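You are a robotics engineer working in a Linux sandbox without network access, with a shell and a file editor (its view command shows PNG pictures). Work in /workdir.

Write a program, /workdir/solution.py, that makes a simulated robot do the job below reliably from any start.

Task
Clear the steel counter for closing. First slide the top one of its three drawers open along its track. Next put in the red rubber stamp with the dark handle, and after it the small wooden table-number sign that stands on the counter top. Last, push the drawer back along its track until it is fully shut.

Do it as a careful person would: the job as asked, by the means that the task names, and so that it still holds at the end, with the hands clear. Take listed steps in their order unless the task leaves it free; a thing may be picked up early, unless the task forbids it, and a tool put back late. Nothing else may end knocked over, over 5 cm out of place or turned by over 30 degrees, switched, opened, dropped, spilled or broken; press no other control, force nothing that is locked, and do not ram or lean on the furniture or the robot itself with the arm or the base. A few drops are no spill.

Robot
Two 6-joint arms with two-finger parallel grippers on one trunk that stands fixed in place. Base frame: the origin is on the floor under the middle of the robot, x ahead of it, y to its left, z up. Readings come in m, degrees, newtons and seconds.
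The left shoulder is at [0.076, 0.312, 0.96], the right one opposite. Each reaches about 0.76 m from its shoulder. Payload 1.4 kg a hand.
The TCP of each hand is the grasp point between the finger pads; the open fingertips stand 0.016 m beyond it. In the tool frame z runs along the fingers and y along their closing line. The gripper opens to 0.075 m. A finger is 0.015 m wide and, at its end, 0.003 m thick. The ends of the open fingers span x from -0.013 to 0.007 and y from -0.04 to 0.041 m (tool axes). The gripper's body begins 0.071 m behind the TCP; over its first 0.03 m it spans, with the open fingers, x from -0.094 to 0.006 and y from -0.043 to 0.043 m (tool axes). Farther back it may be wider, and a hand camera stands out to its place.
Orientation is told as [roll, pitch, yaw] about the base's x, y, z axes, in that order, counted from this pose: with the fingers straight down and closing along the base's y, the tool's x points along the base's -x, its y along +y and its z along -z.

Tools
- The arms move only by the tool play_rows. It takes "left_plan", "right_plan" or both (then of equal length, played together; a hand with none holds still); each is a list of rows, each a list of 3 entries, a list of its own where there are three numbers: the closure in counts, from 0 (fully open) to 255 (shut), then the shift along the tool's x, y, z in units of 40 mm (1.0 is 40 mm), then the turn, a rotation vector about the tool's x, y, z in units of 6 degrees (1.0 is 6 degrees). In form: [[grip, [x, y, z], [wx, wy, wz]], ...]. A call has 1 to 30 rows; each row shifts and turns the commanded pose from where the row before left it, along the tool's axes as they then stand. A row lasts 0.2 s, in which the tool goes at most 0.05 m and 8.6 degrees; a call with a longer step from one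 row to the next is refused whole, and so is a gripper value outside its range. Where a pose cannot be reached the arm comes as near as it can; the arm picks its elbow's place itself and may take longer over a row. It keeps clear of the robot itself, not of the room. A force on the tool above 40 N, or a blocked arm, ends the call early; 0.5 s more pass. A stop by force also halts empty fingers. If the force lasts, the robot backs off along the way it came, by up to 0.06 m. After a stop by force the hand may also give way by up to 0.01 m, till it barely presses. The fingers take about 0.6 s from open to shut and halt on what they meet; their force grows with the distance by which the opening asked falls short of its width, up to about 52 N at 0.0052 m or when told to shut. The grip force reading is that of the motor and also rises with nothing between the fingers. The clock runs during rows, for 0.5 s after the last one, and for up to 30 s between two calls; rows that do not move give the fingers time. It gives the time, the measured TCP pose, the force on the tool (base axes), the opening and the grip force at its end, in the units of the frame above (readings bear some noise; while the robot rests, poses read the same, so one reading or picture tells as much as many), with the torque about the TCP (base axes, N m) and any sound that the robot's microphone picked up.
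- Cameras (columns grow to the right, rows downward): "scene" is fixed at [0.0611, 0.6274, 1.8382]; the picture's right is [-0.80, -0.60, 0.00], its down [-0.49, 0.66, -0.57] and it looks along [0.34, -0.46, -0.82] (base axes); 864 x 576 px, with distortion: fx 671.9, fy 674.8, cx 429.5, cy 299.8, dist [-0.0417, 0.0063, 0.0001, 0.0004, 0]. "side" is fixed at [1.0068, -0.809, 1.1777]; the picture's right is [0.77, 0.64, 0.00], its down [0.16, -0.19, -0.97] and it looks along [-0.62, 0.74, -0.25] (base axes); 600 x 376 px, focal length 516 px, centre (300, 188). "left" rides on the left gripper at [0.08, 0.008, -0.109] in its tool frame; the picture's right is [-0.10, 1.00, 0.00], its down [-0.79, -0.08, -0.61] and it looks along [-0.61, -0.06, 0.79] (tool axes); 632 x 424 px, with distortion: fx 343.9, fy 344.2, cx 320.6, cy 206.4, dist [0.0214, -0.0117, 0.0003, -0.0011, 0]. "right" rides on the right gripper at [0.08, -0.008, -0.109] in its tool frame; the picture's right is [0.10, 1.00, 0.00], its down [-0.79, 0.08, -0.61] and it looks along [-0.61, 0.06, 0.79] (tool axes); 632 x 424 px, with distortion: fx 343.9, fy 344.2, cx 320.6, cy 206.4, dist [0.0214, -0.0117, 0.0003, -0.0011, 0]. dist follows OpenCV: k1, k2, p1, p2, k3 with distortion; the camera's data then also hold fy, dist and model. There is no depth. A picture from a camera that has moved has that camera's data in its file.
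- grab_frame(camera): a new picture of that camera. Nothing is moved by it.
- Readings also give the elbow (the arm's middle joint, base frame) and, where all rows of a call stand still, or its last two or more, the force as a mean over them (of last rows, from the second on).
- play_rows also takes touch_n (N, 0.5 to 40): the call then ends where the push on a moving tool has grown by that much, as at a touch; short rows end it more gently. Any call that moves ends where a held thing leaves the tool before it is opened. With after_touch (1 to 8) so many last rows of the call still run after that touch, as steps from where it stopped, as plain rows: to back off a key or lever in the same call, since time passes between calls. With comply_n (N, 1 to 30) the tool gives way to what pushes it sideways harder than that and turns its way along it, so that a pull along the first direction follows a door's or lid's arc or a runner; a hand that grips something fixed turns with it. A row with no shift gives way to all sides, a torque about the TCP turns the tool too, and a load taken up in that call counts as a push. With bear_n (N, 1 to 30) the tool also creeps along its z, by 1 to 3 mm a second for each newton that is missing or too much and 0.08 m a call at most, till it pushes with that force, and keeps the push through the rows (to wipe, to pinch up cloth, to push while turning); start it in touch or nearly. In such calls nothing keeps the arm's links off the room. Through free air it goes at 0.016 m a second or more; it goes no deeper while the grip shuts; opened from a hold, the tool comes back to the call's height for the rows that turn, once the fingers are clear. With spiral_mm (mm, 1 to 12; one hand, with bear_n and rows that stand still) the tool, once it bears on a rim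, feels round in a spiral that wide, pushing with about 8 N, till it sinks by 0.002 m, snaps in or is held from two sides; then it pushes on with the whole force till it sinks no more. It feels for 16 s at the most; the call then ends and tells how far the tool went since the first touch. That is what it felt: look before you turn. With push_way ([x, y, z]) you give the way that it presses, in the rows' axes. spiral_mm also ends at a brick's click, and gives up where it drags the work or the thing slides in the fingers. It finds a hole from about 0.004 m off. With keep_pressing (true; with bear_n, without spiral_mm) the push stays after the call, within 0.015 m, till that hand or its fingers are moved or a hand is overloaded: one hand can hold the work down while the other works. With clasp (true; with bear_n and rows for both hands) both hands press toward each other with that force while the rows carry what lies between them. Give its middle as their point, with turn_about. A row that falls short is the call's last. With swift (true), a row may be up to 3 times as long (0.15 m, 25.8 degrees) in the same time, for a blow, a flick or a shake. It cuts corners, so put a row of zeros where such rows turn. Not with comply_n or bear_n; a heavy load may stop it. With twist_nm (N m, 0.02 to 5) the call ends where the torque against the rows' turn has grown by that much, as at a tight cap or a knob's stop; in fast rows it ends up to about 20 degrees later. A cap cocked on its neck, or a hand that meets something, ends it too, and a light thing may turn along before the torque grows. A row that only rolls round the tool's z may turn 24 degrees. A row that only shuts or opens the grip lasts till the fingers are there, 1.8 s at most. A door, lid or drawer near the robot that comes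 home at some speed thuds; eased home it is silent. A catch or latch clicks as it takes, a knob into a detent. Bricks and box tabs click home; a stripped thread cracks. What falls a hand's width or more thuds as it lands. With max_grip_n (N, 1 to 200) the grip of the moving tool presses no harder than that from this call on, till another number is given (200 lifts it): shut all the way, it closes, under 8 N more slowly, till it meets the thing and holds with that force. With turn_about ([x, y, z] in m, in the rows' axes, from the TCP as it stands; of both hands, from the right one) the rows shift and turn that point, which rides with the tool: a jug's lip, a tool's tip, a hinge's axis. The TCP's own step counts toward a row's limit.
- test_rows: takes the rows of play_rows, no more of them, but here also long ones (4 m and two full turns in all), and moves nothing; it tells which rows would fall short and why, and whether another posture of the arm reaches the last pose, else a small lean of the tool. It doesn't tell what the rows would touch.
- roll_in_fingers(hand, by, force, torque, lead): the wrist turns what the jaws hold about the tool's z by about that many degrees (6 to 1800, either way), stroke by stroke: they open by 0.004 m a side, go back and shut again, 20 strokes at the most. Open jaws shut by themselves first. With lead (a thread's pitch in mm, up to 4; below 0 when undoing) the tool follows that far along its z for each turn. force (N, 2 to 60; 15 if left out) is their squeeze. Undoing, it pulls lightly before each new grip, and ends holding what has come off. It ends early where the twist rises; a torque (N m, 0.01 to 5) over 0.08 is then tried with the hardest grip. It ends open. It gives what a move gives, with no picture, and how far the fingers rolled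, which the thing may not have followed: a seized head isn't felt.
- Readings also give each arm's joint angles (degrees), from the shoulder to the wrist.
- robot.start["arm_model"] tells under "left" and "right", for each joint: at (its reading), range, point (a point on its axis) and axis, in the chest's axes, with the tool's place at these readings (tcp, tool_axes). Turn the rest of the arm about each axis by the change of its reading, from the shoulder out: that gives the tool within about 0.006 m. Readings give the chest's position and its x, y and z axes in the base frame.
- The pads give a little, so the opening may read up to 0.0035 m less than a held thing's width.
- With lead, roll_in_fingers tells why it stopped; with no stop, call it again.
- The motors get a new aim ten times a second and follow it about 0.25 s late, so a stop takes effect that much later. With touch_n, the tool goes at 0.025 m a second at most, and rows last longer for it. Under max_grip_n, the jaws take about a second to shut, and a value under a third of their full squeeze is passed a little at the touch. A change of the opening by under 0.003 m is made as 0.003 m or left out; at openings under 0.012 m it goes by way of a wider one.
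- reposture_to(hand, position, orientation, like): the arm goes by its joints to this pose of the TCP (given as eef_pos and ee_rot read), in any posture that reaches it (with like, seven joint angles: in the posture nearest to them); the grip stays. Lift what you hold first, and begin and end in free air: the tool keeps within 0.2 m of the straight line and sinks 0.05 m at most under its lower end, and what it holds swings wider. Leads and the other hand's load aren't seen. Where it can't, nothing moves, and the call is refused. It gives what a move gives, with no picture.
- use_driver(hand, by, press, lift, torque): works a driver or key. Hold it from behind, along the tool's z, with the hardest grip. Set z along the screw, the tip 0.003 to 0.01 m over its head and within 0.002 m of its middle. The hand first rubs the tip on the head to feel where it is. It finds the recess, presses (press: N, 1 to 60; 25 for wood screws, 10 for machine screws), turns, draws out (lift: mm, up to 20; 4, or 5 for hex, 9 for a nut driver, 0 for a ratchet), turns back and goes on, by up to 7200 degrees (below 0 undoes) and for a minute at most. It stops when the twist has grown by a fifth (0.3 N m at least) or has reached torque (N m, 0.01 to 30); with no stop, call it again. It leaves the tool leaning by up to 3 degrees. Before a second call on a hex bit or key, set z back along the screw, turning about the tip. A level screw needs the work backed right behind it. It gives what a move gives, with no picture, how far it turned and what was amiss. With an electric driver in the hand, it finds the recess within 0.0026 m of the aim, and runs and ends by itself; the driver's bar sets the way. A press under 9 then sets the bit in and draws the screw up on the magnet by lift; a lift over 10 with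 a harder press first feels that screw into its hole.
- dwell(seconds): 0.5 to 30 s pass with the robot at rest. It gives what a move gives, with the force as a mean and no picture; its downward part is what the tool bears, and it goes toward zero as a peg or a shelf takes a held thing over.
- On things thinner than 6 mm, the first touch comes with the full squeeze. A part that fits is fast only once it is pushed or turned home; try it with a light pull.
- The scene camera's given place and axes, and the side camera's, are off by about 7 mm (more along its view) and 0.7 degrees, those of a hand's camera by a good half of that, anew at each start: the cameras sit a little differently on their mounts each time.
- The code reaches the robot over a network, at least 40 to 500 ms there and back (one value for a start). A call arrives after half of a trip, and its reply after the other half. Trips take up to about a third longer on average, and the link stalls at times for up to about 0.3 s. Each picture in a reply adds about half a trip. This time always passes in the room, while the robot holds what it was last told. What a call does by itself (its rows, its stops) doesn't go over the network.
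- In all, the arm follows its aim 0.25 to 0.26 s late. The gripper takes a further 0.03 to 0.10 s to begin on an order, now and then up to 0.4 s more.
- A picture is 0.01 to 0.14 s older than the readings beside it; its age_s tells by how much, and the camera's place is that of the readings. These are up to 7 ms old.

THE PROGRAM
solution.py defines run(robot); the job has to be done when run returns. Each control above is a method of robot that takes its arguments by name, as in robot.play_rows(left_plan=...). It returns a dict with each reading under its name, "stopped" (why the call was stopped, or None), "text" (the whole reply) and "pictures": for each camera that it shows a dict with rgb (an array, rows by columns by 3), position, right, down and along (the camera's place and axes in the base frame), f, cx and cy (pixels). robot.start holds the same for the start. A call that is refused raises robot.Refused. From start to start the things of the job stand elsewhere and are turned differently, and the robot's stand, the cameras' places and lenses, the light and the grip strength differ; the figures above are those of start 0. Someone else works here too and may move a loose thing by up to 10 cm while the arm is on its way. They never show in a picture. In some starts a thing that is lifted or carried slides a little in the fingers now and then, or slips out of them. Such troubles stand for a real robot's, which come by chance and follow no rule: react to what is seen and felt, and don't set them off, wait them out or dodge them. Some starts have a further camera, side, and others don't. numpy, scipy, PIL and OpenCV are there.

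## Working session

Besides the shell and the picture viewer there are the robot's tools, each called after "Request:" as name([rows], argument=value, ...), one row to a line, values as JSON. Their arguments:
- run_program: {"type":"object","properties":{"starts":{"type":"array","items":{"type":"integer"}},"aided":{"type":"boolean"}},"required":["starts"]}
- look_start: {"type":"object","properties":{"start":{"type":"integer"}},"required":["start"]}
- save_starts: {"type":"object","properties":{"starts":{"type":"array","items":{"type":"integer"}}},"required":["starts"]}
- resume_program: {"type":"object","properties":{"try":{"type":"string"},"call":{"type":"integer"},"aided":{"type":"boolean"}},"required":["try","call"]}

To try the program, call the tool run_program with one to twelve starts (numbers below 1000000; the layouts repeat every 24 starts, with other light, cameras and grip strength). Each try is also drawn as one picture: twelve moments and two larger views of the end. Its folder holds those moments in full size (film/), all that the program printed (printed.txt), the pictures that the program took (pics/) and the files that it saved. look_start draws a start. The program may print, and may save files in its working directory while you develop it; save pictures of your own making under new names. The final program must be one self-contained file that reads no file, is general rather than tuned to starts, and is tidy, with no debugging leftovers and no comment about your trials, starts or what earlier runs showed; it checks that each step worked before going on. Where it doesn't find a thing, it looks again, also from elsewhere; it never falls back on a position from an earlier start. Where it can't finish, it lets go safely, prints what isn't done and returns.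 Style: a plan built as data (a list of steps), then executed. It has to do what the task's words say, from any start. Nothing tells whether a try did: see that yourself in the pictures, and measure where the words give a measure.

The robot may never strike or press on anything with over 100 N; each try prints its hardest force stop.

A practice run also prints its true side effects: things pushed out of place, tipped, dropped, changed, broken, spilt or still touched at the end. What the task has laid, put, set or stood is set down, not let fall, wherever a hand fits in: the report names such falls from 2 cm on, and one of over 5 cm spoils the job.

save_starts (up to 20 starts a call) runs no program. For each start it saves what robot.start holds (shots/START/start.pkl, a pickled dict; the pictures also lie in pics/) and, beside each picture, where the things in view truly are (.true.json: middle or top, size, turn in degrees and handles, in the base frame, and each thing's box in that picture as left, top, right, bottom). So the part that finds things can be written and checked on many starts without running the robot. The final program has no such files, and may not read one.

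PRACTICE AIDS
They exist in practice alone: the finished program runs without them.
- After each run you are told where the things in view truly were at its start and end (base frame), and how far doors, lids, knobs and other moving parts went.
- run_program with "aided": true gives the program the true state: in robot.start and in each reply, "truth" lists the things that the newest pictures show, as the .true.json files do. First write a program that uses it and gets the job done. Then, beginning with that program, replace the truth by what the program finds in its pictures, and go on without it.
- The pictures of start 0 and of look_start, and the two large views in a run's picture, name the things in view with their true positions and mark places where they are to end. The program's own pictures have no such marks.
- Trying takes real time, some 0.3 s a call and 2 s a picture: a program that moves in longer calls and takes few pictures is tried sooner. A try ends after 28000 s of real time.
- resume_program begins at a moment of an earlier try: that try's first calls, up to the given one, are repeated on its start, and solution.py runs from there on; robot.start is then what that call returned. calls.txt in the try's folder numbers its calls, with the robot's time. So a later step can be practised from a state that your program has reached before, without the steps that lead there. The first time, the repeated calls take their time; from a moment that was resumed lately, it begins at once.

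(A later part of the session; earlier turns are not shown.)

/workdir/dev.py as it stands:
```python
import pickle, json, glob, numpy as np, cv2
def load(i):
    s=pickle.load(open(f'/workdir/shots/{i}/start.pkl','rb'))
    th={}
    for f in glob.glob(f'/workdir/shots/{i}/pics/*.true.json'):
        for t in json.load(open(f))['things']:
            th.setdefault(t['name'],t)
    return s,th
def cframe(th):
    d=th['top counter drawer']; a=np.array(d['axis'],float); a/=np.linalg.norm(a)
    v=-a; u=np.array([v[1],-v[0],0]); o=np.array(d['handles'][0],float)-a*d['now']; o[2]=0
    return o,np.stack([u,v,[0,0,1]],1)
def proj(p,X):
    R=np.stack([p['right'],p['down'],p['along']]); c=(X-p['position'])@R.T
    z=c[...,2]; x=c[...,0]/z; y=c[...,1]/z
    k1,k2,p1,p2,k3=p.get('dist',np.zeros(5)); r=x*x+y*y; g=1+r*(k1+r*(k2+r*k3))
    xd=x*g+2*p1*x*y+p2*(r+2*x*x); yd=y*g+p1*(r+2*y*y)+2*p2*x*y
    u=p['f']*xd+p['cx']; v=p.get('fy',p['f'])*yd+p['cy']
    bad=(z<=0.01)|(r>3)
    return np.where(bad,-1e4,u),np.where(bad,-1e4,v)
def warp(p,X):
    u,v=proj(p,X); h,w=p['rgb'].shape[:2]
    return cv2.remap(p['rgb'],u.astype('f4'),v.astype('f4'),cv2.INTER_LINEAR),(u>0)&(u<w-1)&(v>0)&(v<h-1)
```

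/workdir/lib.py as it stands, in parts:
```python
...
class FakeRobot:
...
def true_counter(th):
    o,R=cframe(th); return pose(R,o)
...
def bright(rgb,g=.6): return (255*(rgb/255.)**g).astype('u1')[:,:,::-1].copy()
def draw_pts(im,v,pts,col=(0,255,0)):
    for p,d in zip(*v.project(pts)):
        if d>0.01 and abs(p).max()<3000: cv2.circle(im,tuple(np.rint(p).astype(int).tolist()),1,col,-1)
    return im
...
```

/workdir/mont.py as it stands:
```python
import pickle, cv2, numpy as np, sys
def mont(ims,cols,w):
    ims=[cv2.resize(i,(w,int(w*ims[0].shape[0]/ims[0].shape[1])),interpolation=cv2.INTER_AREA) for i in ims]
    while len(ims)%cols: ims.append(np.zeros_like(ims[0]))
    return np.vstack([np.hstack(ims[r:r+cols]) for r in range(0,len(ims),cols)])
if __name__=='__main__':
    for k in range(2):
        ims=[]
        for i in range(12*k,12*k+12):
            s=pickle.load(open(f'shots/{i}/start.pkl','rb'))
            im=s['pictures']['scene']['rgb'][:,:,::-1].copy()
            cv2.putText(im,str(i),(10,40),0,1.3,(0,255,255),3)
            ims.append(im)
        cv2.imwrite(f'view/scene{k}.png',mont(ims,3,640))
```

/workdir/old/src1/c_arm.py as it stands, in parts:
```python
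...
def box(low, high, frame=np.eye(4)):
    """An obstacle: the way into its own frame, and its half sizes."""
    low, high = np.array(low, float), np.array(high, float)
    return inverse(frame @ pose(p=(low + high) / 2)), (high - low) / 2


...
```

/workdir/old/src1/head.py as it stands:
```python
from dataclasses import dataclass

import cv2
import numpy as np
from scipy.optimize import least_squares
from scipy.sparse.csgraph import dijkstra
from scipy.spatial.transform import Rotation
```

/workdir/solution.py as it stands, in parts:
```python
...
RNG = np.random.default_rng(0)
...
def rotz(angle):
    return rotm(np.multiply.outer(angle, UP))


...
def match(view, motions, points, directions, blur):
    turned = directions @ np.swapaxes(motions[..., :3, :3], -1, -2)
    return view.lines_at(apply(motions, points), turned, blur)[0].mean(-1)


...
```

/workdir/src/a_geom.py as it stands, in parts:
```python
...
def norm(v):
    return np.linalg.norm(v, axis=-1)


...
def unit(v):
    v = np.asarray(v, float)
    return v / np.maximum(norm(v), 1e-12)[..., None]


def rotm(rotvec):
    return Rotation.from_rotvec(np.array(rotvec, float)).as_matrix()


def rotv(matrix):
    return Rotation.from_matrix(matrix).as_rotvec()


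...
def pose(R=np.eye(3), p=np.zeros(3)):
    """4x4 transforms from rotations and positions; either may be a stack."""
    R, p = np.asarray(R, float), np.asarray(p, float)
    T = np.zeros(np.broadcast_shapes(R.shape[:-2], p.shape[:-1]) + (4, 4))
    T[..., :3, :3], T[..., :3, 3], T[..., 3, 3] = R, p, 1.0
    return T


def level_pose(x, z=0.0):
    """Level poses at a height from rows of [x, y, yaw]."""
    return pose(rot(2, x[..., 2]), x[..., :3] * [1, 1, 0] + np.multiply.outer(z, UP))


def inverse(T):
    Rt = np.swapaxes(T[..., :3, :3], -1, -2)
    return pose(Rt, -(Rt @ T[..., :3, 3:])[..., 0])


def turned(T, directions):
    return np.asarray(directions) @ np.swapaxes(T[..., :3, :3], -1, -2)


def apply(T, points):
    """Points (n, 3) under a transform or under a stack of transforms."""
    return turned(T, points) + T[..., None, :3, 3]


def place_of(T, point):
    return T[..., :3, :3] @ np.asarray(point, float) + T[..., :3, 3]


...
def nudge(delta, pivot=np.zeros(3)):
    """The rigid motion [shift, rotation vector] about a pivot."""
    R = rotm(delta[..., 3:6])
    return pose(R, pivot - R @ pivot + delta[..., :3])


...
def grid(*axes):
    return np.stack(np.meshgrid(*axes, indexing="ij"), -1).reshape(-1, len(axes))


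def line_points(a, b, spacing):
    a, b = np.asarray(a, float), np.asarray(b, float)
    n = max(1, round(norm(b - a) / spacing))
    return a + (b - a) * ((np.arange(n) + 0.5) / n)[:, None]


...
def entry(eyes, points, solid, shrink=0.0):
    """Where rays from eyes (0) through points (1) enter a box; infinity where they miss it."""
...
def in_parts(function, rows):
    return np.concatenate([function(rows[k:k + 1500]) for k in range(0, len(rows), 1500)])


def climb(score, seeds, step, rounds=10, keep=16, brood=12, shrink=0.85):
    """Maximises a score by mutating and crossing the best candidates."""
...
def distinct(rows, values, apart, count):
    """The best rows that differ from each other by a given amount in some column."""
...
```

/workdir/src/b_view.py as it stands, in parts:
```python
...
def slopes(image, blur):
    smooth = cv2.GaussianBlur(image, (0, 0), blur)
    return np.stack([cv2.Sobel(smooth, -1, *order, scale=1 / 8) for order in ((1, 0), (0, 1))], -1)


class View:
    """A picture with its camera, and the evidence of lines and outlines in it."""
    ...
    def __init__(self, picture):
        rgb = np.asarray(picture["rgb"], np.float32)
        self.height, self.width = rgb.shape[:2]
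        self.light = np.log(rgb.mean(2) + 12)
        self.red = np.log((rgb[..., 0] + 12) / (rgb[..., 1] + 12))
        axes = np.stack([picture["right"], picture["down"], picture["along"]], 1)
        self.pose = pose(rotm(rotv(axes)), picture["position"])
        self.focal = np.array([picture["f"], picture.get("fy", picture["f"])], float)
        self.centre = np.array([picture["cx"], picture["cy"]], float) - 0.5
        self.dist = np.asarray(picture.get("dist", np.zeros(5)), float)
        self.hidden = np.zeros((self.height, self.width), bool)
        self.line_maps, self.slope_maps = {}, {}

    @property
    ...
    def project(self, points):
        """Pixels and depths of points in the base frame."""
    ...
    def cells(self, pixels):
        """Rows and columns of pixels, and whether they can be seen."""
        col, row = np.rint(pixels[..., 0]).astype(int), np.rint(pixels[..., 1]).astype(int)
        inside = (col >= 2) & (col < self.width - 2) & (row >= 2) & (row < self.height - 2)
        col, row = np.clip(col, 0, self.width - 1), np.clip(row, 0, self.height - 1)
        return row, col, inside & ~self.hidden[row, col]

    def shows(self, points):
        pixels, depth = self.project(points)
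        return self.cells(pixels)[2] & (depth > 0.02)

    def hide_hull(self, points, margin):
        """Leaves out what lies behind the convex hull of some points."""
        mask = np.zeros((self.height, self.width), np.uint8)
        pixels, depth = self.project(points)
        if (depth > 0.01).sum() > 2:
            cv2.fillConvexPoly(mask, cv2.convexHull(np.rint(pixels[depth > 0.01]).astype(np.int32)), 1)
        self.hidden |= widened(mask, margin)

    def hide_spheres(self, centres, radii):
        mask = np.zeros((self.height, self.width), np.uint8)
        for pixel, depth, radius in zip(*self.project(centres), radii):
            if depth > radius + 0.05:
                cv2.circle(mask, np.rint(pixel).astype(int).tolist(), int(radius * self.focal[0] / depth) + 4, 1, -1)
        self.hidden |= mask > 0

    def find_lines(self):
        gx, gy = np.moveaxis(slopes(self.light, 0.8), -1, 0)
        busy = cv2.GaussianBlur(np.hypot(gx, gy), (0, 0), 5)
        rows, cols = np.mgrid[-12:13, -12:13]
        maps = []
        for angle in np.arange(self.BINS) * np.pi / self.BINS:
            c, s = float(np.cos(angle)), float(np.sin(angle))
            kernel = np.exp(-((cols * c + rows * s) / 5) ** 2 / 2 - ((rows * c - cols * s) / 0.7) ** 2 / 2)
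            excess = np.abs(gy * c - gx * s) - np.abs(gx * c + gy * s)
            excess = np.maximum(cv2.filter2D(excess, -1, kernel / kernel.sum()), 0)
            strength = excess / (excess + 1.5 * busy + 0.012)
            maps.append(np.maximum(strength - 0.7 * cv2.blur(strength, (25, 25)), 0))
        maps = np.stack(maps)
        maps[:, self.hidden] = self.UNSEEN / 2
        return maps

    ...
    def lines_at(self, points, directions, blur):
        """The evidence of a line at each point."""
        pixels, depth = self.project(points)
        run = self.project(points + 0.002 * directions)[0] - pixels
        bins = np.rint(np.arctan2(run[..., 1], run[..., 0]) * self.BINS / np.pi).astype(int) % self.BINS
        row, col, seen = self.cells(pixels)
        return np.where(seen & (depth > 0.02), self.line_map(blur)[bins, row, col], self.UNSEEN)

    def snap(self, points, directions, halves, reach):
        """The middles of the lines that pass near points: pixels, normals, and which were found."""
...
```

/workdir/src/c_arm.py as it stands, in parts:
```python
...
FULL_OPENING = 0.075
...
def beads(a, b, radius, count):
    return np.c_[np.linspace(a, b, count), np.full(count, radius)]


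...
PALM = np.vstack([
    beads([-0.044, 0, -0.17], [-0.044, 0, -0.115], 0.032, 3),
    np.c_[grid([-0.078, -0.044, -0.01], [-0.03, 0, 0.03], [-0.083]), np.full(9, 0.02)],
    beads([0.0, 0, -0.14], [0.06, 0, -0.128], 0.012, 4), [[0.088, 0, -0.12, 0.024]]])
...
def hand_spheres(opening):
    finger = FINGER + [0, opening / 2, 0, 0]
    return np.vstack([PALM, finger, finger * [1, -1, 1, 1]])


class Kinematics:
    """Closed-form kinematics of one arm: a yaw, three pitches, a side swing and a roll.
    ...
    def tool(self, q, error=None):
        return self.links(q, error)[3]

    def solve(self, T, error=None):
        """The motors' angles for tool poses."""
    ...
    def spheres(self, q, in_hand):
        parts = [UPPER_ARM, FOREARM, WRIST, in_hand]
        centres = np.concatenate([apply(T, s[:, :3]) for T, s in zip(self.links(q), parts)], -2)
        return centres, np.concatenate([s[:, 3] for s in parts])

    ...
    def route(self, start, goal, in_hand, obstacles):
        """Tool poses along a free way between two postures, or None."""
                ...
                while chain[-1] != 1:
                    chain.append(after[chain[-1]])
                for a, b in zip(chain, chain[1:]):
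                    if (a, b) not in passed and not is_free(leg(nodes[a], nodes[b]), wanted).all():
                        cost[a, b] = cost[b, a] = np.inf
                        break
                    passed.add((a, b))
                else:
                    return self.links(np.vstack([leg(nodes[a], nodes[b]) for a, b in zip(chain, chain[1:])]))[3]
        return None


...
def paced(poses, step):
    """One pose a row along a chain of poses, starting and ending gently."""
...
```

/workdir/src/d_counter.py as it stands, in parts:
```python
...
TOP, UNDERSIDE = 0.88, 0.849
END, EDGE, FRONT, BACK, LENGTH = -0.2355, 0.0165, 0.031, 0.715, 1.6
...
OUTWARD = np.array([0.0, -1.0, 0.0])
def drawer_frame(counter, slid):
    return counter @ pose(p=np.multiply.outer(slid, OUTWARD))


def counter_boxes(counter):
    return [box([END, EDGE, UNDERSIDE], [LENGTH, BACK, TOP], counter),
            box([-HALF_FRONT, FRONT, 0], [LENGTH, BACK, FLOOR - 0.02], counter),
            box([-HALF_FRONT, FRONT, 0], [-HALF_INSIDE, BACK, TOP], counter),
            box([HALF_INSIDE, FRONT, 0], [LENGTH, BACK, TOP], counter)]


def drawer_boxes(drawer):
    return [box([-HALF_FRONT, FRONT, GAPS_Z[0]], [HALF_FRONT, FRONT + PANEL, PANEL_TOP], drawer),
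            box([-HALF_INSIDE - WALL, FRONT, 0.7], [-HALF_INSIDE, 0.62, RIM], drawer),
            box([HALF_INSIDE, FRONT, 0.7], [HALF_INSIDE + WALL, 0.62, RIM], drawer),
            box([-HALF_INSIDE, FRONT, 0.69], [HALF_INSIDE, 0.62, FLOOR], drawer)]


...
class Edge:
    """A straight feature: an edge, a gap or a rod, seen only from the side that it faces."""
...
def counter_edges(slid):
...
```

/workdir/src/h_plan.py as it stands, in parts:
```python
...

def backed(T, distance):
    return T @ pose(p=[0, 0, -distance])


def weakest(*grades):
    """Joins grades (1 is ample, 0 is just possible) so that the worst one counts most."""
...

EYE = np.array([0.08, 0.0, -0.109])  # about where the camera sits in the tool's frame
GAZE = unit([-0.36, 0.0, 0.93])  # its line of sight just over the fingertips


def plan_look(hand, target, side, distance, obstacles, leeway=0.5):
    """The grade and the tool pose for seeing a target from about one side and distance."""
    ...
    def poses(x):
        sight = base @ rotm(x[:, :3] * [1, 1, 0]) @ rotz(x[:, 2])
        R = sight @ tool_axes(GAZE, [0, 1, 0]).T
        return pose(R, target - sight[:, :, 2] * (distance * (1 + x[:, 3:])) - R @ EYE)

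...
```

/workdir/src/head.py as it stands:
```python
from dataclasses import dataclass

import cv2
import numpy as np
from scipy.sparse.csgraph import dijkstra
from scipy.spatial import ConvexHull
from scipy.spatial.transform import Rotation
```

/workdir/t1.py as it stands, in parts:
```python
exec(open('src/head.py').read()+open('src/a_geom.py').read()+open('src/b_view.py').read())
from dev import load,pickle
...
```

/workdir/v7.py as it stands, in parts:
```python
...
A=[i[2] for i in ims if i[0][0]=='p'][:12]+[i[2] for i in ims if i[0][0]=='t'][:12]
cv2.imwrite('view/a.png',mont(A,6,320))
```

```bash
cd /workdir && cat > src/e_lines.py <<'E'
# ---------------------------------------------------------------- fitting known edges

def sample_edges(view, frame, slid, edges, solids, border):
    """Points on the edges that a camera can see, as rows of [point, direction, half width, slides, weight]."""
    eye, rows = place_of(inverse(frame), view.eye), []
    for edge in edges:
        points = line_points(edge.start, edge.end, 0.002)
        out = points + edge.slides * slid * OUTWARD
        pixels, depth = view.project(apply(frame, out))
        shown = (depth > 0.03) & (np.abs(pixels - view.centre) < view.centre + border).all(1)
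        if edge.faces is not None:
            shown &= unit(eye - out) @ edge.faces > 0.2
        for solid in solids:
            shown &= entry(eye, out, solid, 0.002) > 1
        run = np.cumsum(np.r_[0, norm(np.diff(pixels, axis=0))] * shown) // 8
        points = points[shown & np.r_[False, np.diff(run) > 0]]
        rest = [*unit(np.subtract(edge.end, edge.start)), edge.half_width, edge.slides, 1 / (1 + len(points) / 4)]
        rows.append(np.c_[points, np.tile(rest, (len(points), 1))])
    return np.vstack(rows)


def fit_edges(view, frames, edges, solids, mean, cov):
    """Updates a Gaussian estimate by the edges in a picture; also tells how well they match.

    frames(x) gives the edges' frame and how far the sliding ones are out.
    """
    def placed(x, dots):
        frame, slid = frames(x)
        points = dots[:, :3] + np.multiply.outer(slid, dots[:, 7:8] * OUTWARD)
        return apply(frame, points), turned(frame, dots[:, 3:6])

    def evidence(x, dots, blur):
        points, directions = placed(x, dots)
        aside = dots[:, 6:7] * unit(np.cross(points - view.eye, directions)) * np.resize([1, -1], len(dots))[:, None]
        return view.lines_at(points + aside, directions, blur).mean(-1)

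    def sensitivity(x, dots):
        pixels = view.project(placed(x + np.vstack([0 * x, 1e-3 * root.T]), dots)[0])[0]
        return pixels[0], (pixels[1:] - pixels[0]) / 1e-3

    root = np.linalg.cholesky(cov + 1e-12 * np.eye(len(cov)))
    dots = sample_edges(view, *frames(mean), edges, solids, 30)
    if len(dots) < 25:
        return mean, cov, 0.0
    modes, spread, _ = np.linalg.svd(sensitivity(mean, dots)[1].reshape(len(mean), -1), full_matrices=False)
    modes, spread = modes[:, :7].T, spread[:7] / np.sqrt(len(dots))
    pool = RNG.normal(size=(2400 if spread[0] > 6 else 400, len(spread))) * 1.2
    for blur in (6, 2.5, 1):
        if blur == 1 or blur < 1.2 * spread[0]:
            pool, _ = climb(lambda z: evidence(mean + z @ modes @ root.T, dots, blur) - 0.002 * dot(z, z),
                            pool, np.minimum(1.5 * blur / spread, 0.7), rounds=7)
    z = pool[0] @ modes
    dots = sample_edges(view, *frames(mean + root @ z), edges, solids, 0)
    dots = dots[view.shows(placed(mean + root @ z, dots)[0])]
    if len(dots) < 20:
        return mean, cov, 0.0
    for reach in (4, 3, 2.5):
        points, directions = placed(mean + root @ z, dots)
        pixels, change = sensitivity(mean + root @ z, dots)
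        found, across, good = view.snap(points, directions, dots[:, 6], reach)
        miss, J = dot(found - pixels, across), dot(change, across)
        noise = np.hypot(0.5, (0.0006 + 0.1 * dots[:, 6]) * view.focal[0] / norm(points - view.eye))
        weight = good * dots[:, 8] / noise ** 2 / (1 + (miss / (0.4 * reach)) ** 2) ** 2
        information = J * weight @ J.T + np.eye(len(z))
        z = z + np.linalg.solve(information, J * weight @ miss - z)
    quality = evidence(mean + root @ z, dots, 1) - 0.001 * max(0, z @ z - 16)
    return mean + root @ z, root @ np.linalg.solve(information, root.T), quality


def finger_edges(name, opening):
    """Edges of a hand that show in its own camera, in the tool's frame."""
    outline = [(0.0065, 0.0025, 0.016), (0.008, 0.0075, -0.016), (0.009, 0.0235, -0.0565)]
    lines = np.array([*zip(outline, outline[1:]), ((-0.0077, 0, 0.0108), (-0.0436, 0, -0.0412)),
                      ((0.0075, 0, 0.0065), (0.009, 0.0016, -0.0505))]) + [0, opening / 2, 0]
    rack = np.array([[0.0096, opening / 2 - 0.008, -0.0657], [0.0096, opening / 2 - 0.032, -0.0657]])
    return [Edge(*line) for line in (*lines, *lines * [1, -1, 1], rack * [1, 1 if name == "left" else -1, 1])]


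def hide_own_hand(view, tool, opening):
    finger = np.array([[0.008, 0, 0.017], [0.008, 0.004, 0.017], [-0.006, 0, 0.017], [0.01, 0.025, -0.056],
                       [0.01, 0.025, -0.08], [0.01, 0, -0.08], [-0.075, 0, -0.08]]) + [0, opening / 2, 0]
    for part in (finger, finger * [1, -1, 1], grid([-0.09, 0.011], [-0.06, 0.06], [-0.063, -0.1])):
        view.hide_hull(apply(tool, part), 4)


def fit_mount(view, tool, name, opening):
    """Where a hand's camera truly sits in the tool's frame, judged by its fingers, and how surely."""
    def frames(x):
        return nudge(x, view.eye) @ tool, np.zeros(x.shape[:-1])
    x, _, quality = fit_edges(view, frames, finger_edges(name, opening), [], np.zeros(6), np.eye(6) * 0.0035 ** 2)
    return inverse(frames(x)[0]) @ view.pose, quality


class Belief:
    """One Gaussian estimate of the counter's place, the drawer's travel and the errors of arms and cameras."""

    SLID = 3
    ERRORS = {"left": slice(4, 16), "right": slice(16, 28), "scene": slice(28, 34), "side": slice(34, 40)}
    OFFSETS = np.radians([0.5, 0.4, 0.4, 2.8, 2.4, 2.6])
    PLAY = np.repeat([0.0025, 0.006], 3)  # shift of a hand and turn of its camera; both change with posture
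    MOUNT = np.repeat([0.005, 0.008], 3)
    GOOD = 0.19  # the least quality of a fit that is believed

    def __init__(self, place):
        self.mean = np.r_[place, np.zeros(37)]
        hand = np.r_[self.OFFSETS, self.PLAY]
        self.cov = np.diag(np.r_[0.015, 0.015, 0.03, 0.0005, hand, hand, self.MOUNT, self.MOUNT] ** 2)

    @property
    def counter(self):
        return level_pose(self.mean)

    @property
    def slid(self):
        return self.mean[self.SLID]

    @property
    def drawer(self):
        return drawer_frame(self.counter, self.slid)

    def set_slid(self, slid, spread):
        self.mean[self.SLID] = slid
        self.cov[self.SLID] = self.cov[:, self.SLID] = 0
        self.cov[self.SLID, self.SLID] = spread ** 2

    def forget_play(self, name, share):
        play = np.r_[self.ERRORS[name]][6:]
        self.mean[play] *= 1 - share
        self.cov[play] *= 1 - share
        self.cov[:, play] *= 1 - share
        self.cov[play, play] += self.PLAY ** 2 * (1 - (1 - share) ** 2)

    def update(self, name, view, camera):
        """Learns from a picture; camera(errors) gives the true pose of its camera. Tells the fit's quality."""
        def frames(x):
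            return view.pose @ inverse(camera(x[..., self.ERRORS[name]])) @ level_pose(x), x[..., self.SLID]
        solids = counter_boxes(np.eye(4)) + drawer_boxes(drawer_frame(np.eye(4), self.slid))
        mean, cov, quality = fit_edges(view, frames, counter_edges(self.slid), solids, self.mean, self.cov)
        if quality > self.GOOD:
            self.mean, self.cov = mean, cov
        view.pose = camera(self.mean[self.ERRORS[name]])
        return quality


def counter_candidates(views):
    """Places [x, y, yaw] within the robot's reach where the shut counter would match the pictures."""
    edges = [e for e in counter_edges(0) if norm(np.subtract(e.end, e.start)) > 0.1]
    lines = [line_points(e.start, e.end, 0.07 if e.faces is not None else 0.04) for e in edges]
    points = np.vstack(lines)
    owners = [e for e, line in zip(edges, lines) for _ in line]
    directions = unit([np.subtract(e.end, e.start) for e in owners])
    on_front = np.array([e.faces is not None for e in owners])

    def score(x, blur):
        frame, total = level_pose(x), 0
        for view in views:
            facing = place_of(inverse(frame), view.eye)[:, 1:2] < -0.1
            found = view.lines_at(apply(frame, points), turned(frame, directions), blur) - View.UNSEEN
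            total = total + (found * (facing | ~on_front)).mean(1)
        return total

    places = grid(np.arange(0.3, 0.8, 0.022), np.arange(-0.5, 0.5, 0.022), np.radians(np.arange(-135, 136, 3.5)))
    places = places[place_of(inverse(level_pose(places)), np.zeros(3))[:, 1] < 0.15]  # the robot isn't behind it
    rough = distinct(places, in_parts(lambda x: score(x, 7), places), [0.05, 0.05, 0.1], 30)
    fine = [climb(lambda x: score(x, 3), start, [0.015, 0.015, 0.03], rounds=6, keep=6) for start in rough]
    return distinct(np.array([f[0][0] for f in fine]), np.array([f[1][0] for f in fine]), [0.04, 0.04, 0.08], 5)


E
cat > src/g_hand.py <<'E'
# ---------------------------------------------------------------- driving a hand

EYE = np.array([0.08, 0.0, -0.109])  # about where a hand's camera sits in the tool's frame
GAZE = unit([-0.36, 0.0, 0.93])  # its line of sight just over the fingertips


class Setback(Exception):
    """A step didn't work out."""


class Hand:
    """One arm. Its poses are true ones, that is, corrected by the estimated error of its readings."""

    def __init__(self, robot, name):
        self.robot, self.name = robot, name
        self.arm = Kinematics(robot.start["arm_model"][name], robot.start["chest position"])
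        self.read(robot.start)
        self.told = self.reading  # the commanded pose, in the robot's own terms
        self.grip = 0
        self.load = np.zeros((0, 4))  # spheres of what it holds, in the tool's frame
        self.mounts = []
        self.last_look = self.posture

    def read(self, reply):
        turn = Rotation.from_euler("xyz", reply[self.name + "_ee_rot"], degrees=True).as_matrix()
        self.reading = pose(turn @ np.diag([-1, 1, -1]), reply[self.name + "_eef_pos"])
        self.posture = self.arm.solve(self.reading, Kinematics.EXACT)
        self.opening = reply[self.name + "_opening"]

    @property
    def now(self):
        return self.arm.tool(self.posture)

    @property
    def aim(self):
        return self.arm.tool(self.arm.solve(self.told, Kinematics.EXACT))

    @property
    def lag(self):
        return self.aim[:3, 3] - self.now[:3, 3]

    def shape(self):
        return np.vstack([hand_spheres(self.opening), self.load])

    def boxes(self):
        centres, radii = self.arm.spheres(self.posture, np.vstack([PALM, beads([0, 0, -0.04], [0, 0, 0], 0.04, 4)]))
        return [box(c - r, c + r) for c, r in zip(centres[::2], radii[::2] + 0.01)]

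    def camera(self, view):
        """Masks the hand in its camera's picture; gives the camera's true pose as a function of the errors."""
        if len(self.mounts) < 5 and self.opening > 0.04:
            self.mounts.append(fit_mount(view, self.reading, self.name, self.opening))
            view.line_maps.clear()
        mount, posture = max(self.mounts, key=lambda m: m[1])[0], self.posture
        hide_own_hand(view, view.pose @ inverse(mount), self.opening)
        return lambda e: self.arm.tool(posture, e[..., :9]) @ mount @ pose(rotm(e[..., 9:]))

    def play(self, poses, **options):
        """Plays one row for each pose; tells why it ended early, or None."""
        poses = self.arm.tool(self.arm.solve(np.array(poses)), Kinematics.EXACT)
        for first in range(0, len(poses), 30):
            chain = np.array([self.told, *poses[first:first + 30]])
            rows = [[self.grip, (m[:3, 3] / 0.04).tolist(), (np.degrees(rotv(m[:3, :3])) / 6).tolist()]
                    for m in inverse(chain[:-1]) @ chain[1:]]
            reply = self.robot.play_rows(**{self.name + "_plan": rows}, **options)
            self.read(reply)
            self.told = chain[-1]
            if reply["stopped"] or "out of reach" in reply["text"]:
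                self.told = self.reading
                return reply["stopped"] or "out of reach"
        return None

    def set_grip(self, opening, **options):
        self.grip = round(255 * (1 - opening / FULL_OPENING))
        self.play([self.aim], **options)

    def line(self, goal, step=0.02, **options):
        """Goes straight to a pose, keeping the offset by which the soft arm trails its aim."""
        aim = pose(self.aim[:3, :3] @ self.now[:3, :3].T @ goal[:3, :3], goal[:3, 3] + self.lag)
        return self.play(paced([self.aim, aim], step), **options)

    def miss(self, goal):
        return norm(goal[:3, 3] - self.now[:3, 3])

    def settle(self, goal, within=0.002):
        for _ in range(3):
            if self.miss(goal) < within:
                return
            self.line(goal, 0.01)

    def travel(self, goal, obstacles):
        """Goes to a pose through free air."""
        way = self.arm.route(self.posture, self.arm.solve(goal), self.shape(), obstacles)
        if way is None:
            raise Setback(f"the {self.name} arm finds no free way")
        why = self.play(paced([self.aim, *way[1:]], 0.03))
        if why:
            raise Setback(f"the {self.name} arm stopped on its way: {why}")


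E
sed -i 's/return self.links(np.vstack(\[leg(nodes\[a\], nodes\[b\]) for a, b in zip(chain, chain\[1:\])\]))\[3\]/return self.tool(np.vstack([leg(nodes[a], nodes[b]) for a, b in zip(chain, chain[1:])]))/' src/c_arm.py
python - <<'E'
s=open('/workdir/src/h_plan.py').read()
s=s.replace('''def backed(T, distance):
    return T @ pose(p=[0, 0, -distance])


''','').replace('''EYE = np.array([0.08, 0.0, -0.109])  # about where the camera sits in the tool's frame
GAZE = unit([-0.36, 0.0, 0.93])  # its line of sight just over the fingertips


''','').replace('rotz(x[:, 2])','rot(2, x[:, 2])')
open('/workdir/src/h_plan.py','w').write(s)
E
cat >> lib.py <<'E'
def tool_pose(reply,name): return pose(Rotation.from_euler("xyz", reply[name + "_ee_rot"], degrees=True).as_matrix() @ np.diag([-1,1,-1]), reply[name + "_eef_pos"])
def xyyaw(C): return np.r_[C[:2,3],np.arctan2(C[1,0],C[0,0])]
def fixed_view(s,c,hands):
    v=View(s['pictures'][c])
    for h in hands: v.hide_spheres(*h.arm.spheres(h.posture,h.shape()))
    return v
E
cat > t4.py <<'E'
from lib import *
cams=sys.argv[1].split(',')
for i in range(int(sys.argv[2]),int(sys.argv[3])):
    s,th=load(i); C=xyyaw(true_counter(th)); H=[Hand(FakeRobot(s),n) for n in('left','right')]; t=time.time()
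    V={c:fixed_view(s,c,H) for c in cams}; told={c:v.pose for c,v in V.items()}
    cand=counter_candidates(list(V.values())); t1=time.time()-t; out=[]
    for x in cand:
        b=Belief(x); q=[b.update(c,v,lambda e:nudge(e,told[c][:3,3])@told[c]) for c,v in V.items()]
        for c,v in V.items(): v.pose=told[c]
        e=b.mean[:3]-C; out.append(('*' if norm(e[:2])<.03 and abs(e[2])<.05 else '')+'/'.join('%.2f'%a for a in q)+(' (%.0f,%.0f,%.1f)'%tuple(e*[1e3,1e3,57.3]) if norm(e[:2])<.08 else ''))
    print(i,'%.0fs %.0fs'%(t1,time.time()-t),out,flush=True)
E
export OMP_NUM_THREADS=1; (python t4.py scene 0 20 > ca.txt 2>&1 &  python t4.py scene 20 40 > cb.txt 2>&1; wait); cat ca.txt cb.txt
```

```text
0 2s 2s ['0.11', '0.14', '0.11', '0.11', '0.10']
1 1s 3s ['*0.35 (3,-0,-0.1)', '0.22', '*0.34 (25,-6,-0.8)', '*0.35 (-7,2,0.2)', '0.22']
2 1s 3s ['*0.34 (-4,-1,0.1)', '*0.33 (15,-5,-0.5)', '*0.33 (-21,3,0.7)', '0.21', '0.21']
3 1s 2s ['0.28', '0.16', '0.13', '0.12', '0.12']
4 1s 3s ['*0.32 (0,0,0.2)', '*0.31 (20,-3,-0.5)', '0.21', '*0.32 (-10,3,0.5)', '0.20']
5 1s 4s ['*0.36 (-5,-5,0.6)', '0.27', '*0.36 (15,-8,-0.1)', '0.23', '0.23']
6 1s 2s ['0.32', '0.11', '0.12', '0.11', '0.11']
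7 2s 2s ['0.20', '0.21', '0.18', '0.15', '0.16']
8 1s 4s ['*0.33 (5,5,0.1)', '0.24', '*0.33 (29,-0,-0.8)', '*0.33 (3,-0,0.3)', '0.21']
9 1s 3s ['*0.32 (-3,2,0.7)', '0.21', '*0.30 (21,-3,-0.0)', '0.21', '0.19']
10 1s 2s ['*0.35 (-18,5,0.3)', '0.35 (-52,41,0.2)', '0.24', '0.23', '0.10']
11 1s 4s ['*0.34 (2,-7,0.1)', '0.27', '*0.33 (-29,-5,0.8)', '0.26', '0.21']
12 1s 3s ['*0.33 (-3,-18,0.1)', '*0.31 (-7,-29,0.4)', '0.33 (27,-18,-0.7)', '0.30 (-54,-17,1.1)', '0.27']
13 1s 3s ['*0.34 (12,-10,-0.6)', '0.23', '0.34 (30,-15,-1.2)', '0.22', '0.24']
14 1s 3s ['*0.32 (-3,0,0.2)', '*0.30 (16,-8,-0.5)', '0.23', '0.22', '0.22']
15 1s 3s ['*0.33 (-2,6,-0.0)', '0.21', '*0.32 (19,1,-0.6)', '0.27 (-56,11,-0.1)', '0.20']
16 1s 2s ['0.14', '*0.30 (9,15,0.5)', '0.12', '0.12', '0.12 (45,-30,-73.1)']
17 2s 4s ['*0.33 (3,-7,-0.4)', '0.22', '*0.33 (-11,-5,0.2)', '*0.33 (21,-10,-1.0)', '0.19']
18 1s 4s ['*0.33 (14,-10,-0.9)', '0.25', '0.32 (31,-13,-1.3)', '*0.33 (2,-8,-0.4)', '*0.33 (16,-6,-1.0)']
19 2s 4s ['*0.33 (1,-4,-0.4)', '*0.33 (22,-8,-1.2)', '*0.31 (-25,0,0.4)', '0.20', '0.22']
20 1s 3s ['*0.33 (-4,11,0.3)', '*0.33 (9,8,-0.2)', '0.25 (-76,15,-0.1)', '0.19', '0.19']
21 1s 3s ['*0.35 (-2,3,-0.1)', '0.23', '*0.35 (-16,5,0.4)', '*0.33 (17,0,-0.7)', '0.32 (-30,7,0.8)']
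22 1s 3s ['*0.29 (12,-2,-0.0)', '0.22', '0.22', '*0.28 (-13,23,0.0)', '*0.29 (26,-13,-0.5)']
23 1s 3s ['*0.31 (-1,1,0.3)', '*0.31 (21,-1,-0.3)', '*0.31 (-20,2,1.0)', '0.21', '0.21']
24 1s 3s ['*0.35 (7,-4,-0.8)', '0.25', '0.26', '*0.33 (27,-8,-1.6)', '0.23']
25 1s 3s ['*0.36 (0,21,0.4)', '0.24', '0.23', '*0.36 (20,15,-0.2)', '0.22']
26 1s 3s ['*0.35 (2,-6,-0.2)', '0.27', '0.34 (37,-13,-1.2)', '*0.34 (-4,-16,0.1)', '0.20']
27 1s 3s ['*0.34 (8,3,-0.3)', '0.34 (32,-1,-0.9)', '0.22', '*0.32 (-29,8,0.5)', '0.22']
28 1s 3s ['*0.33 (13,8,0.0)', '0.31 (34,5,-0.5)', '*0.33 (-0,9,0.5)', '0.22', '0.21']
29 1s 2s ['0.22', '*0.29 (2,1,-0.4)', '0.17', '0.16', '0.14']
30 1s 3s ['*0.36 (-3,-2,0.5)', '0.25', '*0.36 (-5,-9,0.7)', '0.37 (31,-6,-0.4)', '0.23']
31 1s 3s ['*0.33 (6,2,-0.4)', '0.26', '0.33 (37,-1,-1.4)', '0.20', '0.21']
32 1s 3s ['*0.35 (-1,-9,0.2)', '0.24', '*0.35 (-19,-4,0.8)', '0.23', '0.21']
33 1s 3s ['*0.29 (4,4,0.1)', '*0.29 (22,1,-0.5)', '0.19', '*0.29 (-8,7,0.4)', '0.18']
34 1s 3s ['*0.29 (-7,16,0.3)', '0.22', '*0.29 (5,8,-0.0)', '0.23', '0.21']
35 1s 2s ['0.23', '0.21', '0.25', '0.22', '0.15']
36 1s 2s ['0.30', '0.14', '0.12', '0.21', '0.12']
37 1s 4s ['*0.34 (-1,8,0.2)', '0.29', '0.26', '0.23', '0.22']
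38 1s 2s ['*0.47 (-1,7,-0.0)', '0.30', '0.47 (-24,28,-0.0)', '0.34', '*0.47 (23,-16,-0.0)']
39 2s 4s ['*0.36 (7,-9,0.1)', '0.23', '*0.36 (-9,-5,0.7)', '0.34 (32,-16,-0.7)', '0.21']
```

```bash
cd /workdir && cat > v8.py <<'E'
from lib import *
ims=[]
for i in(0,3,6,7,16,29,35,36,38):
    s,th=load(i); C=true_counter(th); H=[Hand(FakeRobot(s),n) for n in('left','right')]; v=fixed_view(s,'scene',H)
    im=bright(s['pictures']['scene']['rgb'],.8); d=sample_edges(v,C,0,counter_edges(0),counter_boxes(np.eye(4)),0)
    im[v.hidden]//=2; draw_pts(im,v,apply(C,d[::3,:3])); cv2.putText(im,str(i),(10,40),0,1.3,(0,255,255),3); ims.append(im)
cv2.imwrite('view/a.png',mont(ims,3,640))
E
python v8.py
```

```text
(no output)
```

View /workdir/view/a.png

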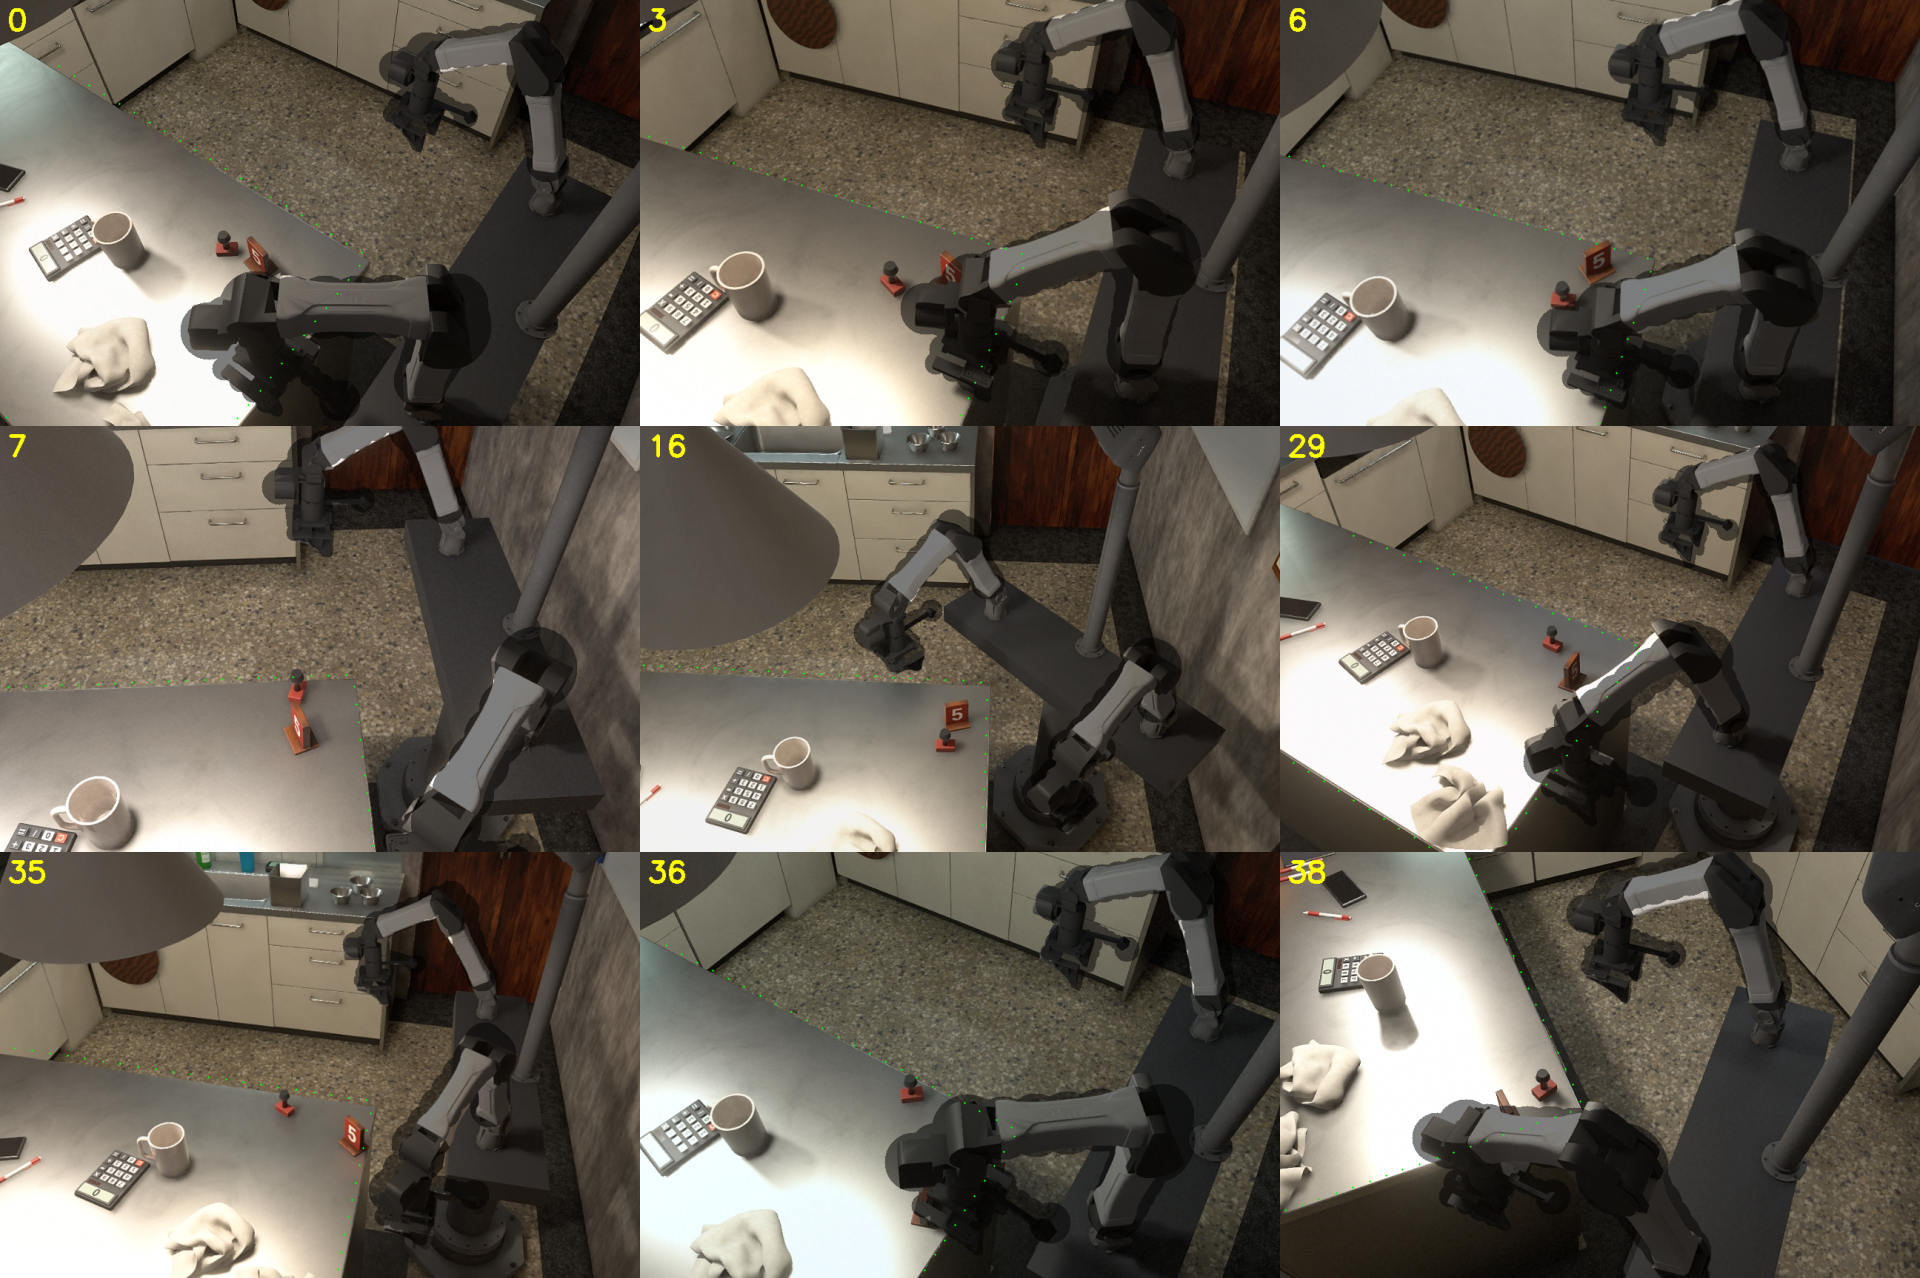

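```bash
cd /workdir && python - <<'E'
s=open('src/e_lines.py').read()
s=s.replace('''    on_front = np.array([e.faces is not None for e in owners])

    def score(x, blur):
        frame, total = level_pose(x), 0
        for view in views:
            facing = place_of(inverse(frame), view.eye)[:, 1:2] < -0.1
            found = view.lines_at(apply(frame, points), turned(frame, directions), blur) - View.UNSEEN
            total = total + (found * (facing | ~on_front)).mean(1)
        return total
''','''    on_front = np.array([e.faces is not None for e in owners])
    brink = line_points([END, EDGE, TOP], [0.7, EDGE, TOP], 0.05)

    def score(x, blur):
        frame, total = level_pose(x), 0
        for view in views:
            facing = place_of(inverse(frame), view.eye)[:, 1:2] < -0.1
            found = view.lines_at(apply(frame, points), turned(frame, directions), blur) - View.UNSEEN
            beyond, within = (view.grain_at(apply(frame, brink + out * OUTWARD)) for out in (0.018, -0.018))
            total = total + (found * (facing | ~on_front)).mean(1) + 0.12 * (beyond * ~facing - within).mean(1)
        return total
''').replace("np.r_[0.015, 0.015, 0.03, 0.0005,","np.r_[0.025, 0.025, 0.04, 0.0005,")
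open('src/e_lines.py','w').write(s)
s=open('src/b_view.py').read()
s=s.replace('''        self.line_maps, self.slope_maps = {}, {}
''','''        steep = norm(slopes(self.light, 0.8))
        self.grain = cv2.GaussianBlur(np.clip(steep / 0.012 - 1, -0.5, 0.5), (0, 0), 4)
        self.line_maps, self.slope_maps = {}, {}
''').replace('''    def find_lines(self):''','''    def grain_at(self, points):
        """Below zero where the picture is smooth, above zero where it is speckled."""
        row, col, seen = self.cells(self.project(points)[0])
        return self.grain[row, col] * seen

    def find_lines(self):''')
open('src/b_view.py','w').write(s)
E
cat > t4.py <<'E'
from lib import *
cams=sys.argv[1].split(',')
for i in range(int(sys.argv[2]),int(sys.argv[3])):
    s,th=load(i); C=xyyaw(true_counter(th)); H=[Hand(FakeRobot(s),n) for n in('left','right')]; t=time.time()
    V={c:fixed_view(s,c,H) for c in cams}; cam={c:(lambda e,P=v.pose:nudge(e,P[:3,3])@P) for c,v in V.items()}
    cand=counter_candidates(list(V.values())); t1=time.time()-t; out=[]
    for h in H[::-1]: V[h.name]=View(s['pictures'][h.name]); cam[h.name]=h.camera(V[h.name])
    for x in cand:
        b=Belief(x); q=[b.update(c,v,cam[c]) for c,v in V.items()]
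        e=b.mean[:3]-C; out.append(('*' if norm(e[:2])<.03 and abs(e[2])<.05 else '')+'/'.join('%.0f'%(100*a) for a in q)+(' (%.0f,%.0f,%.1f)'%tuple(e*[1e3,1e3,57.3]) if norm(e[:2])<.08 else ''))
    print(i,'%.0fs'%(time.time()-t),' | '.join(out),flush=True)
E
export OMP_NUM_THREADS=1; (python t4.py scene 0 20 > ca.txt 2>&1 &  python t4.py scene 20 40 > cb.txt 2>&1; wait); cat ca.txt cb.txt
```

```text
0 6s *23/32/38 (-0,4,-0.2) | *23/31/39 (-7,11,-0.1) | 23/20/18 | 19/17/6 | 23/18/0
1 7s *35/32/37 (-0,-1,0.1) | *35/32/35 (7,-2,-0.4) | 20/18/6 | *32/32/36 (-2,0,0.0) | 22/15/0
2 6s *34/32/33 (-1,1,0.1) | *34/32/33 (1,-0,0.0) | *34/32/30 (-2,1,0.1) | *34/33/33 (1,-0,0.0) | *33/32/30 (-5,3,0.1)
3 5s *26/36/39 (-0,3,0.7) | 27/18/0 | *21/32/35 (22,15,2.1) | 19/31/0 | 27/17/0
4 7s *32/30/35 (-0,3,0.2) | *32/30/35 (8,1,-0.0) | *30/31/34 (14,0,-0.2) | 21/14/0 | *32/30/35 (5,5,-0.1)
5 6s *36/32/37 (-11,1,1.2) | 27/19/0 | *36/32/38 (-9,2,1.0) | 25/13/0 | 23/19/13
6 6s *17/33/37 (0,2,0.1) | *14/31/39 (-6,1,-0.5) | *14/33/38 (0,2,0.3) | 17/27/43 (-45,-10,-2.6) | *13/32/41 (1,3,0.4)
7 5s *27/33/42 (-6,4,0.8) | 21/24/12 | *27/33/41 (-10,5,0.9) | 18/26/0 | 17/28/41 (25,33,5.7)
8 7s *33/31/36 (0,4,0.3) | 25/15/0 | 23/14/0 | *33/31/35 (7,4,0.0) | *29/32/36 (-13,5,-0.2)
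9 7s *32/33/31 (0,1,0.5) | *32/33/36 (2,-0,0.5) | 20/14/0 | *30/33/40 (-1,1,0.4) | *32/33/39 (-1,1,0.5)
10 6s *35/29/0 (-22,19,0.5) | 24/25/14 | 35/29/0 (-31,27,0.4) | 24/22/14 | 24/12/40
11 6s *34/37/0 (6,-3,-0.1) | 27/21/0 | *34/37/0 (7,-2,-0.3) | *34/37/0 (11,-5,-0.3) | *32/37/0 (-8,-1,0.3)
12 7s *34/34/37 (5,-8,-0.2) | *33/33/37 (5,-5,-0.4) | *33/33/39 (5,-10,-0.1) | *33/34/37 (7,-9,-0.2) | *28/34/37 (5,-1,-0.5)
13 7s *34/33/41 (3,-4,-0.3) | *34/33/39 (7,-4,-0.3) | *33/33/39 (11,-6,-0.5) | 22/23/13 | 19/19/9
14 7s *32/33/0 (-4,-0,0.2) | *32/32/0 (-0,-1,0.1) | 23/15/0 | 23/16/5 | 22/22/0
15 7s *33/33/35 (-0,6,0.1) | *33/34/34 (3,5,0.0) | *33/33/35 (-1,7,-0.1) | *32/33/34 (10,3,-0.3) | 20/17/0
16 7s *30/30/0 (-0,1,0.5) | *30/30/0 (2,0,0.6) | *30/29/0 (-4,5,0.4) | *30/28/0 (10,-8,0.8) | *29/29/0 (-10,9,0.4)
17 7s *33/34/37 (2,-3,-0.5) | 26/14/25 | 22/19/16 | *33/34/36 (2,-3,-0.5) | 20/18/11
18 7s *33/35/38 (0,-2,-0.1) | *33/35/37 (1,-3,-0.1) | *34/36/36 (1,-2,-0.2) | *31/35/37 (2,-2,-0.1) | 25/30/0
19 6s *33/33/37 (-9,6,0.4) | *33/34/40 (-6,5,0.3) | *33/33/38 (-13,6,0.5) | *32/32/34 (-3,4,0.2) | 20/16/0
20 6s *33/32/36 (-13,13,0.9) | *33/32/39 (-9,11,0.7) | *33/32/42 (-11,12,0.8) | *32/32/36 (-18,15,1.0) | 19/19/0
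21 6s *35/36/35 (-11,4,0.7) | *35/36/38 (-15,5,0.9) | *35/37/0 (3,0,-0.2) | 23/29/0 | *35/35/36 (-10,4,0.7)
22 7s *29/30/0 (7,-2,0.1) | 22/23/12 | 22/13/0 | *29/30/0 (3,2,0.2) | *29/30/0 (12,-6,-0.2)
23 6s *31/31/38 (-0,4,0.2) | *31/31/40 (1,4,0.3) | 22/19/0 | *31/31/40 (-4,5,0.3) | 21/18/0
24 6s *34/31/38 (1,-2,-0.4) | *35/31/37 (3,-3,-0.4) | 20/16/0 | 23/20/0 | 24/14/0
25 6s *36/33/37 (4,12,0.2) | 24/15/0 | *36/33/37 (9,11,0.1) | *31/32/39 (-17,13,-0.5) | 21/21/0
26 6s *35/33/34 (1,-3,-0.1) | *34/32/35 (3,-4,-0.2) | 27/18/0 | *35/34/35 (-1,-2,-0.1) | 21/22/0
27 7s *34/32/40 (0,1,0.1) | *34/31/37 (11,2,-0.3) | *33/31/37 (13,2,-0.2) | 23/14/0 | 24/14/0
28 7s *33/34/36 (8,5,0.2) | *33/34/35 (13,4,0.0) | *33/32/36 (8,5,0.0) | 22/15/14 | *32/33/35 (0,6,0.4)
29 5s *29/33/37 (-6,3,0.1) | *29/33/41 (-8,4,0.1) | 21/21/0 | 23/22/8 | 22/25/23 (-78,2,-0.6)
30 6s *36/33/39 (2,-0,0.3) | 25/14/0 | *37/33/36 (6,0,0.3) | 28/13/0 | *36/33/36 (2,2,0.3)
31 7s *33/34/36 (-9,5,0.5) | 26/23/0 | *33/34/35 (-5,4,0.3) | *33/34/38 (-13,6,0.6) | 21/21/0
32 6s *35/30/38 (-2,-7,0.2) | 25/14/0 | *36/30/38 (-3,-7,0.2) | 21/16/0 | *35/30/37 (-1,-3,0.2)
33 6s *29/34/38 (1,2,0.2) | *29/34/39 (2,2,0.2) | 19/22/0 | 18/19/0 | *29/33/39 (-0,2,0.2)
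34 7s *29/30/0 (-3,7,0.3) | 22/24/21 | *30/28/0 (-12,14,0.5) | *29/29/0 (-4,8,0.3) | 22/14/28
35 5s *26/38/0 (-7,8,0.4) | *26/38/0 (-3,7,0.4) | *26/37/0 (-0,6,0.4) | *25/38/0 (-14,11,0.4) | 26/4/0
36 5s *25/33/36 (2,6,0.1) | *25/33/37 (5,5,0.1) | 16/28/9 | *25/34/38 (0,7,0.1) | 15/22/10
37 7s *34/33/41 (0,4,0.1) | 29/13/0 | *34/34/41 (-3,7,0.3) | *34/34/40 (3,3,0.1) | 23/21/9
38 6s *47/32/37 (-5,4,0.1) | *48/31/0 (5,-1,-0.1) | 29/17/26 | 29/16/27 | 22/16/0
39 7s *35/33/35 (2,-6,0.3) | 23/16/0 | *36/32/36 (3,-6,0.4) | *35/32/35 (-2,-3,0.3) | *33/32/33 (13,-10,-0.1)
```

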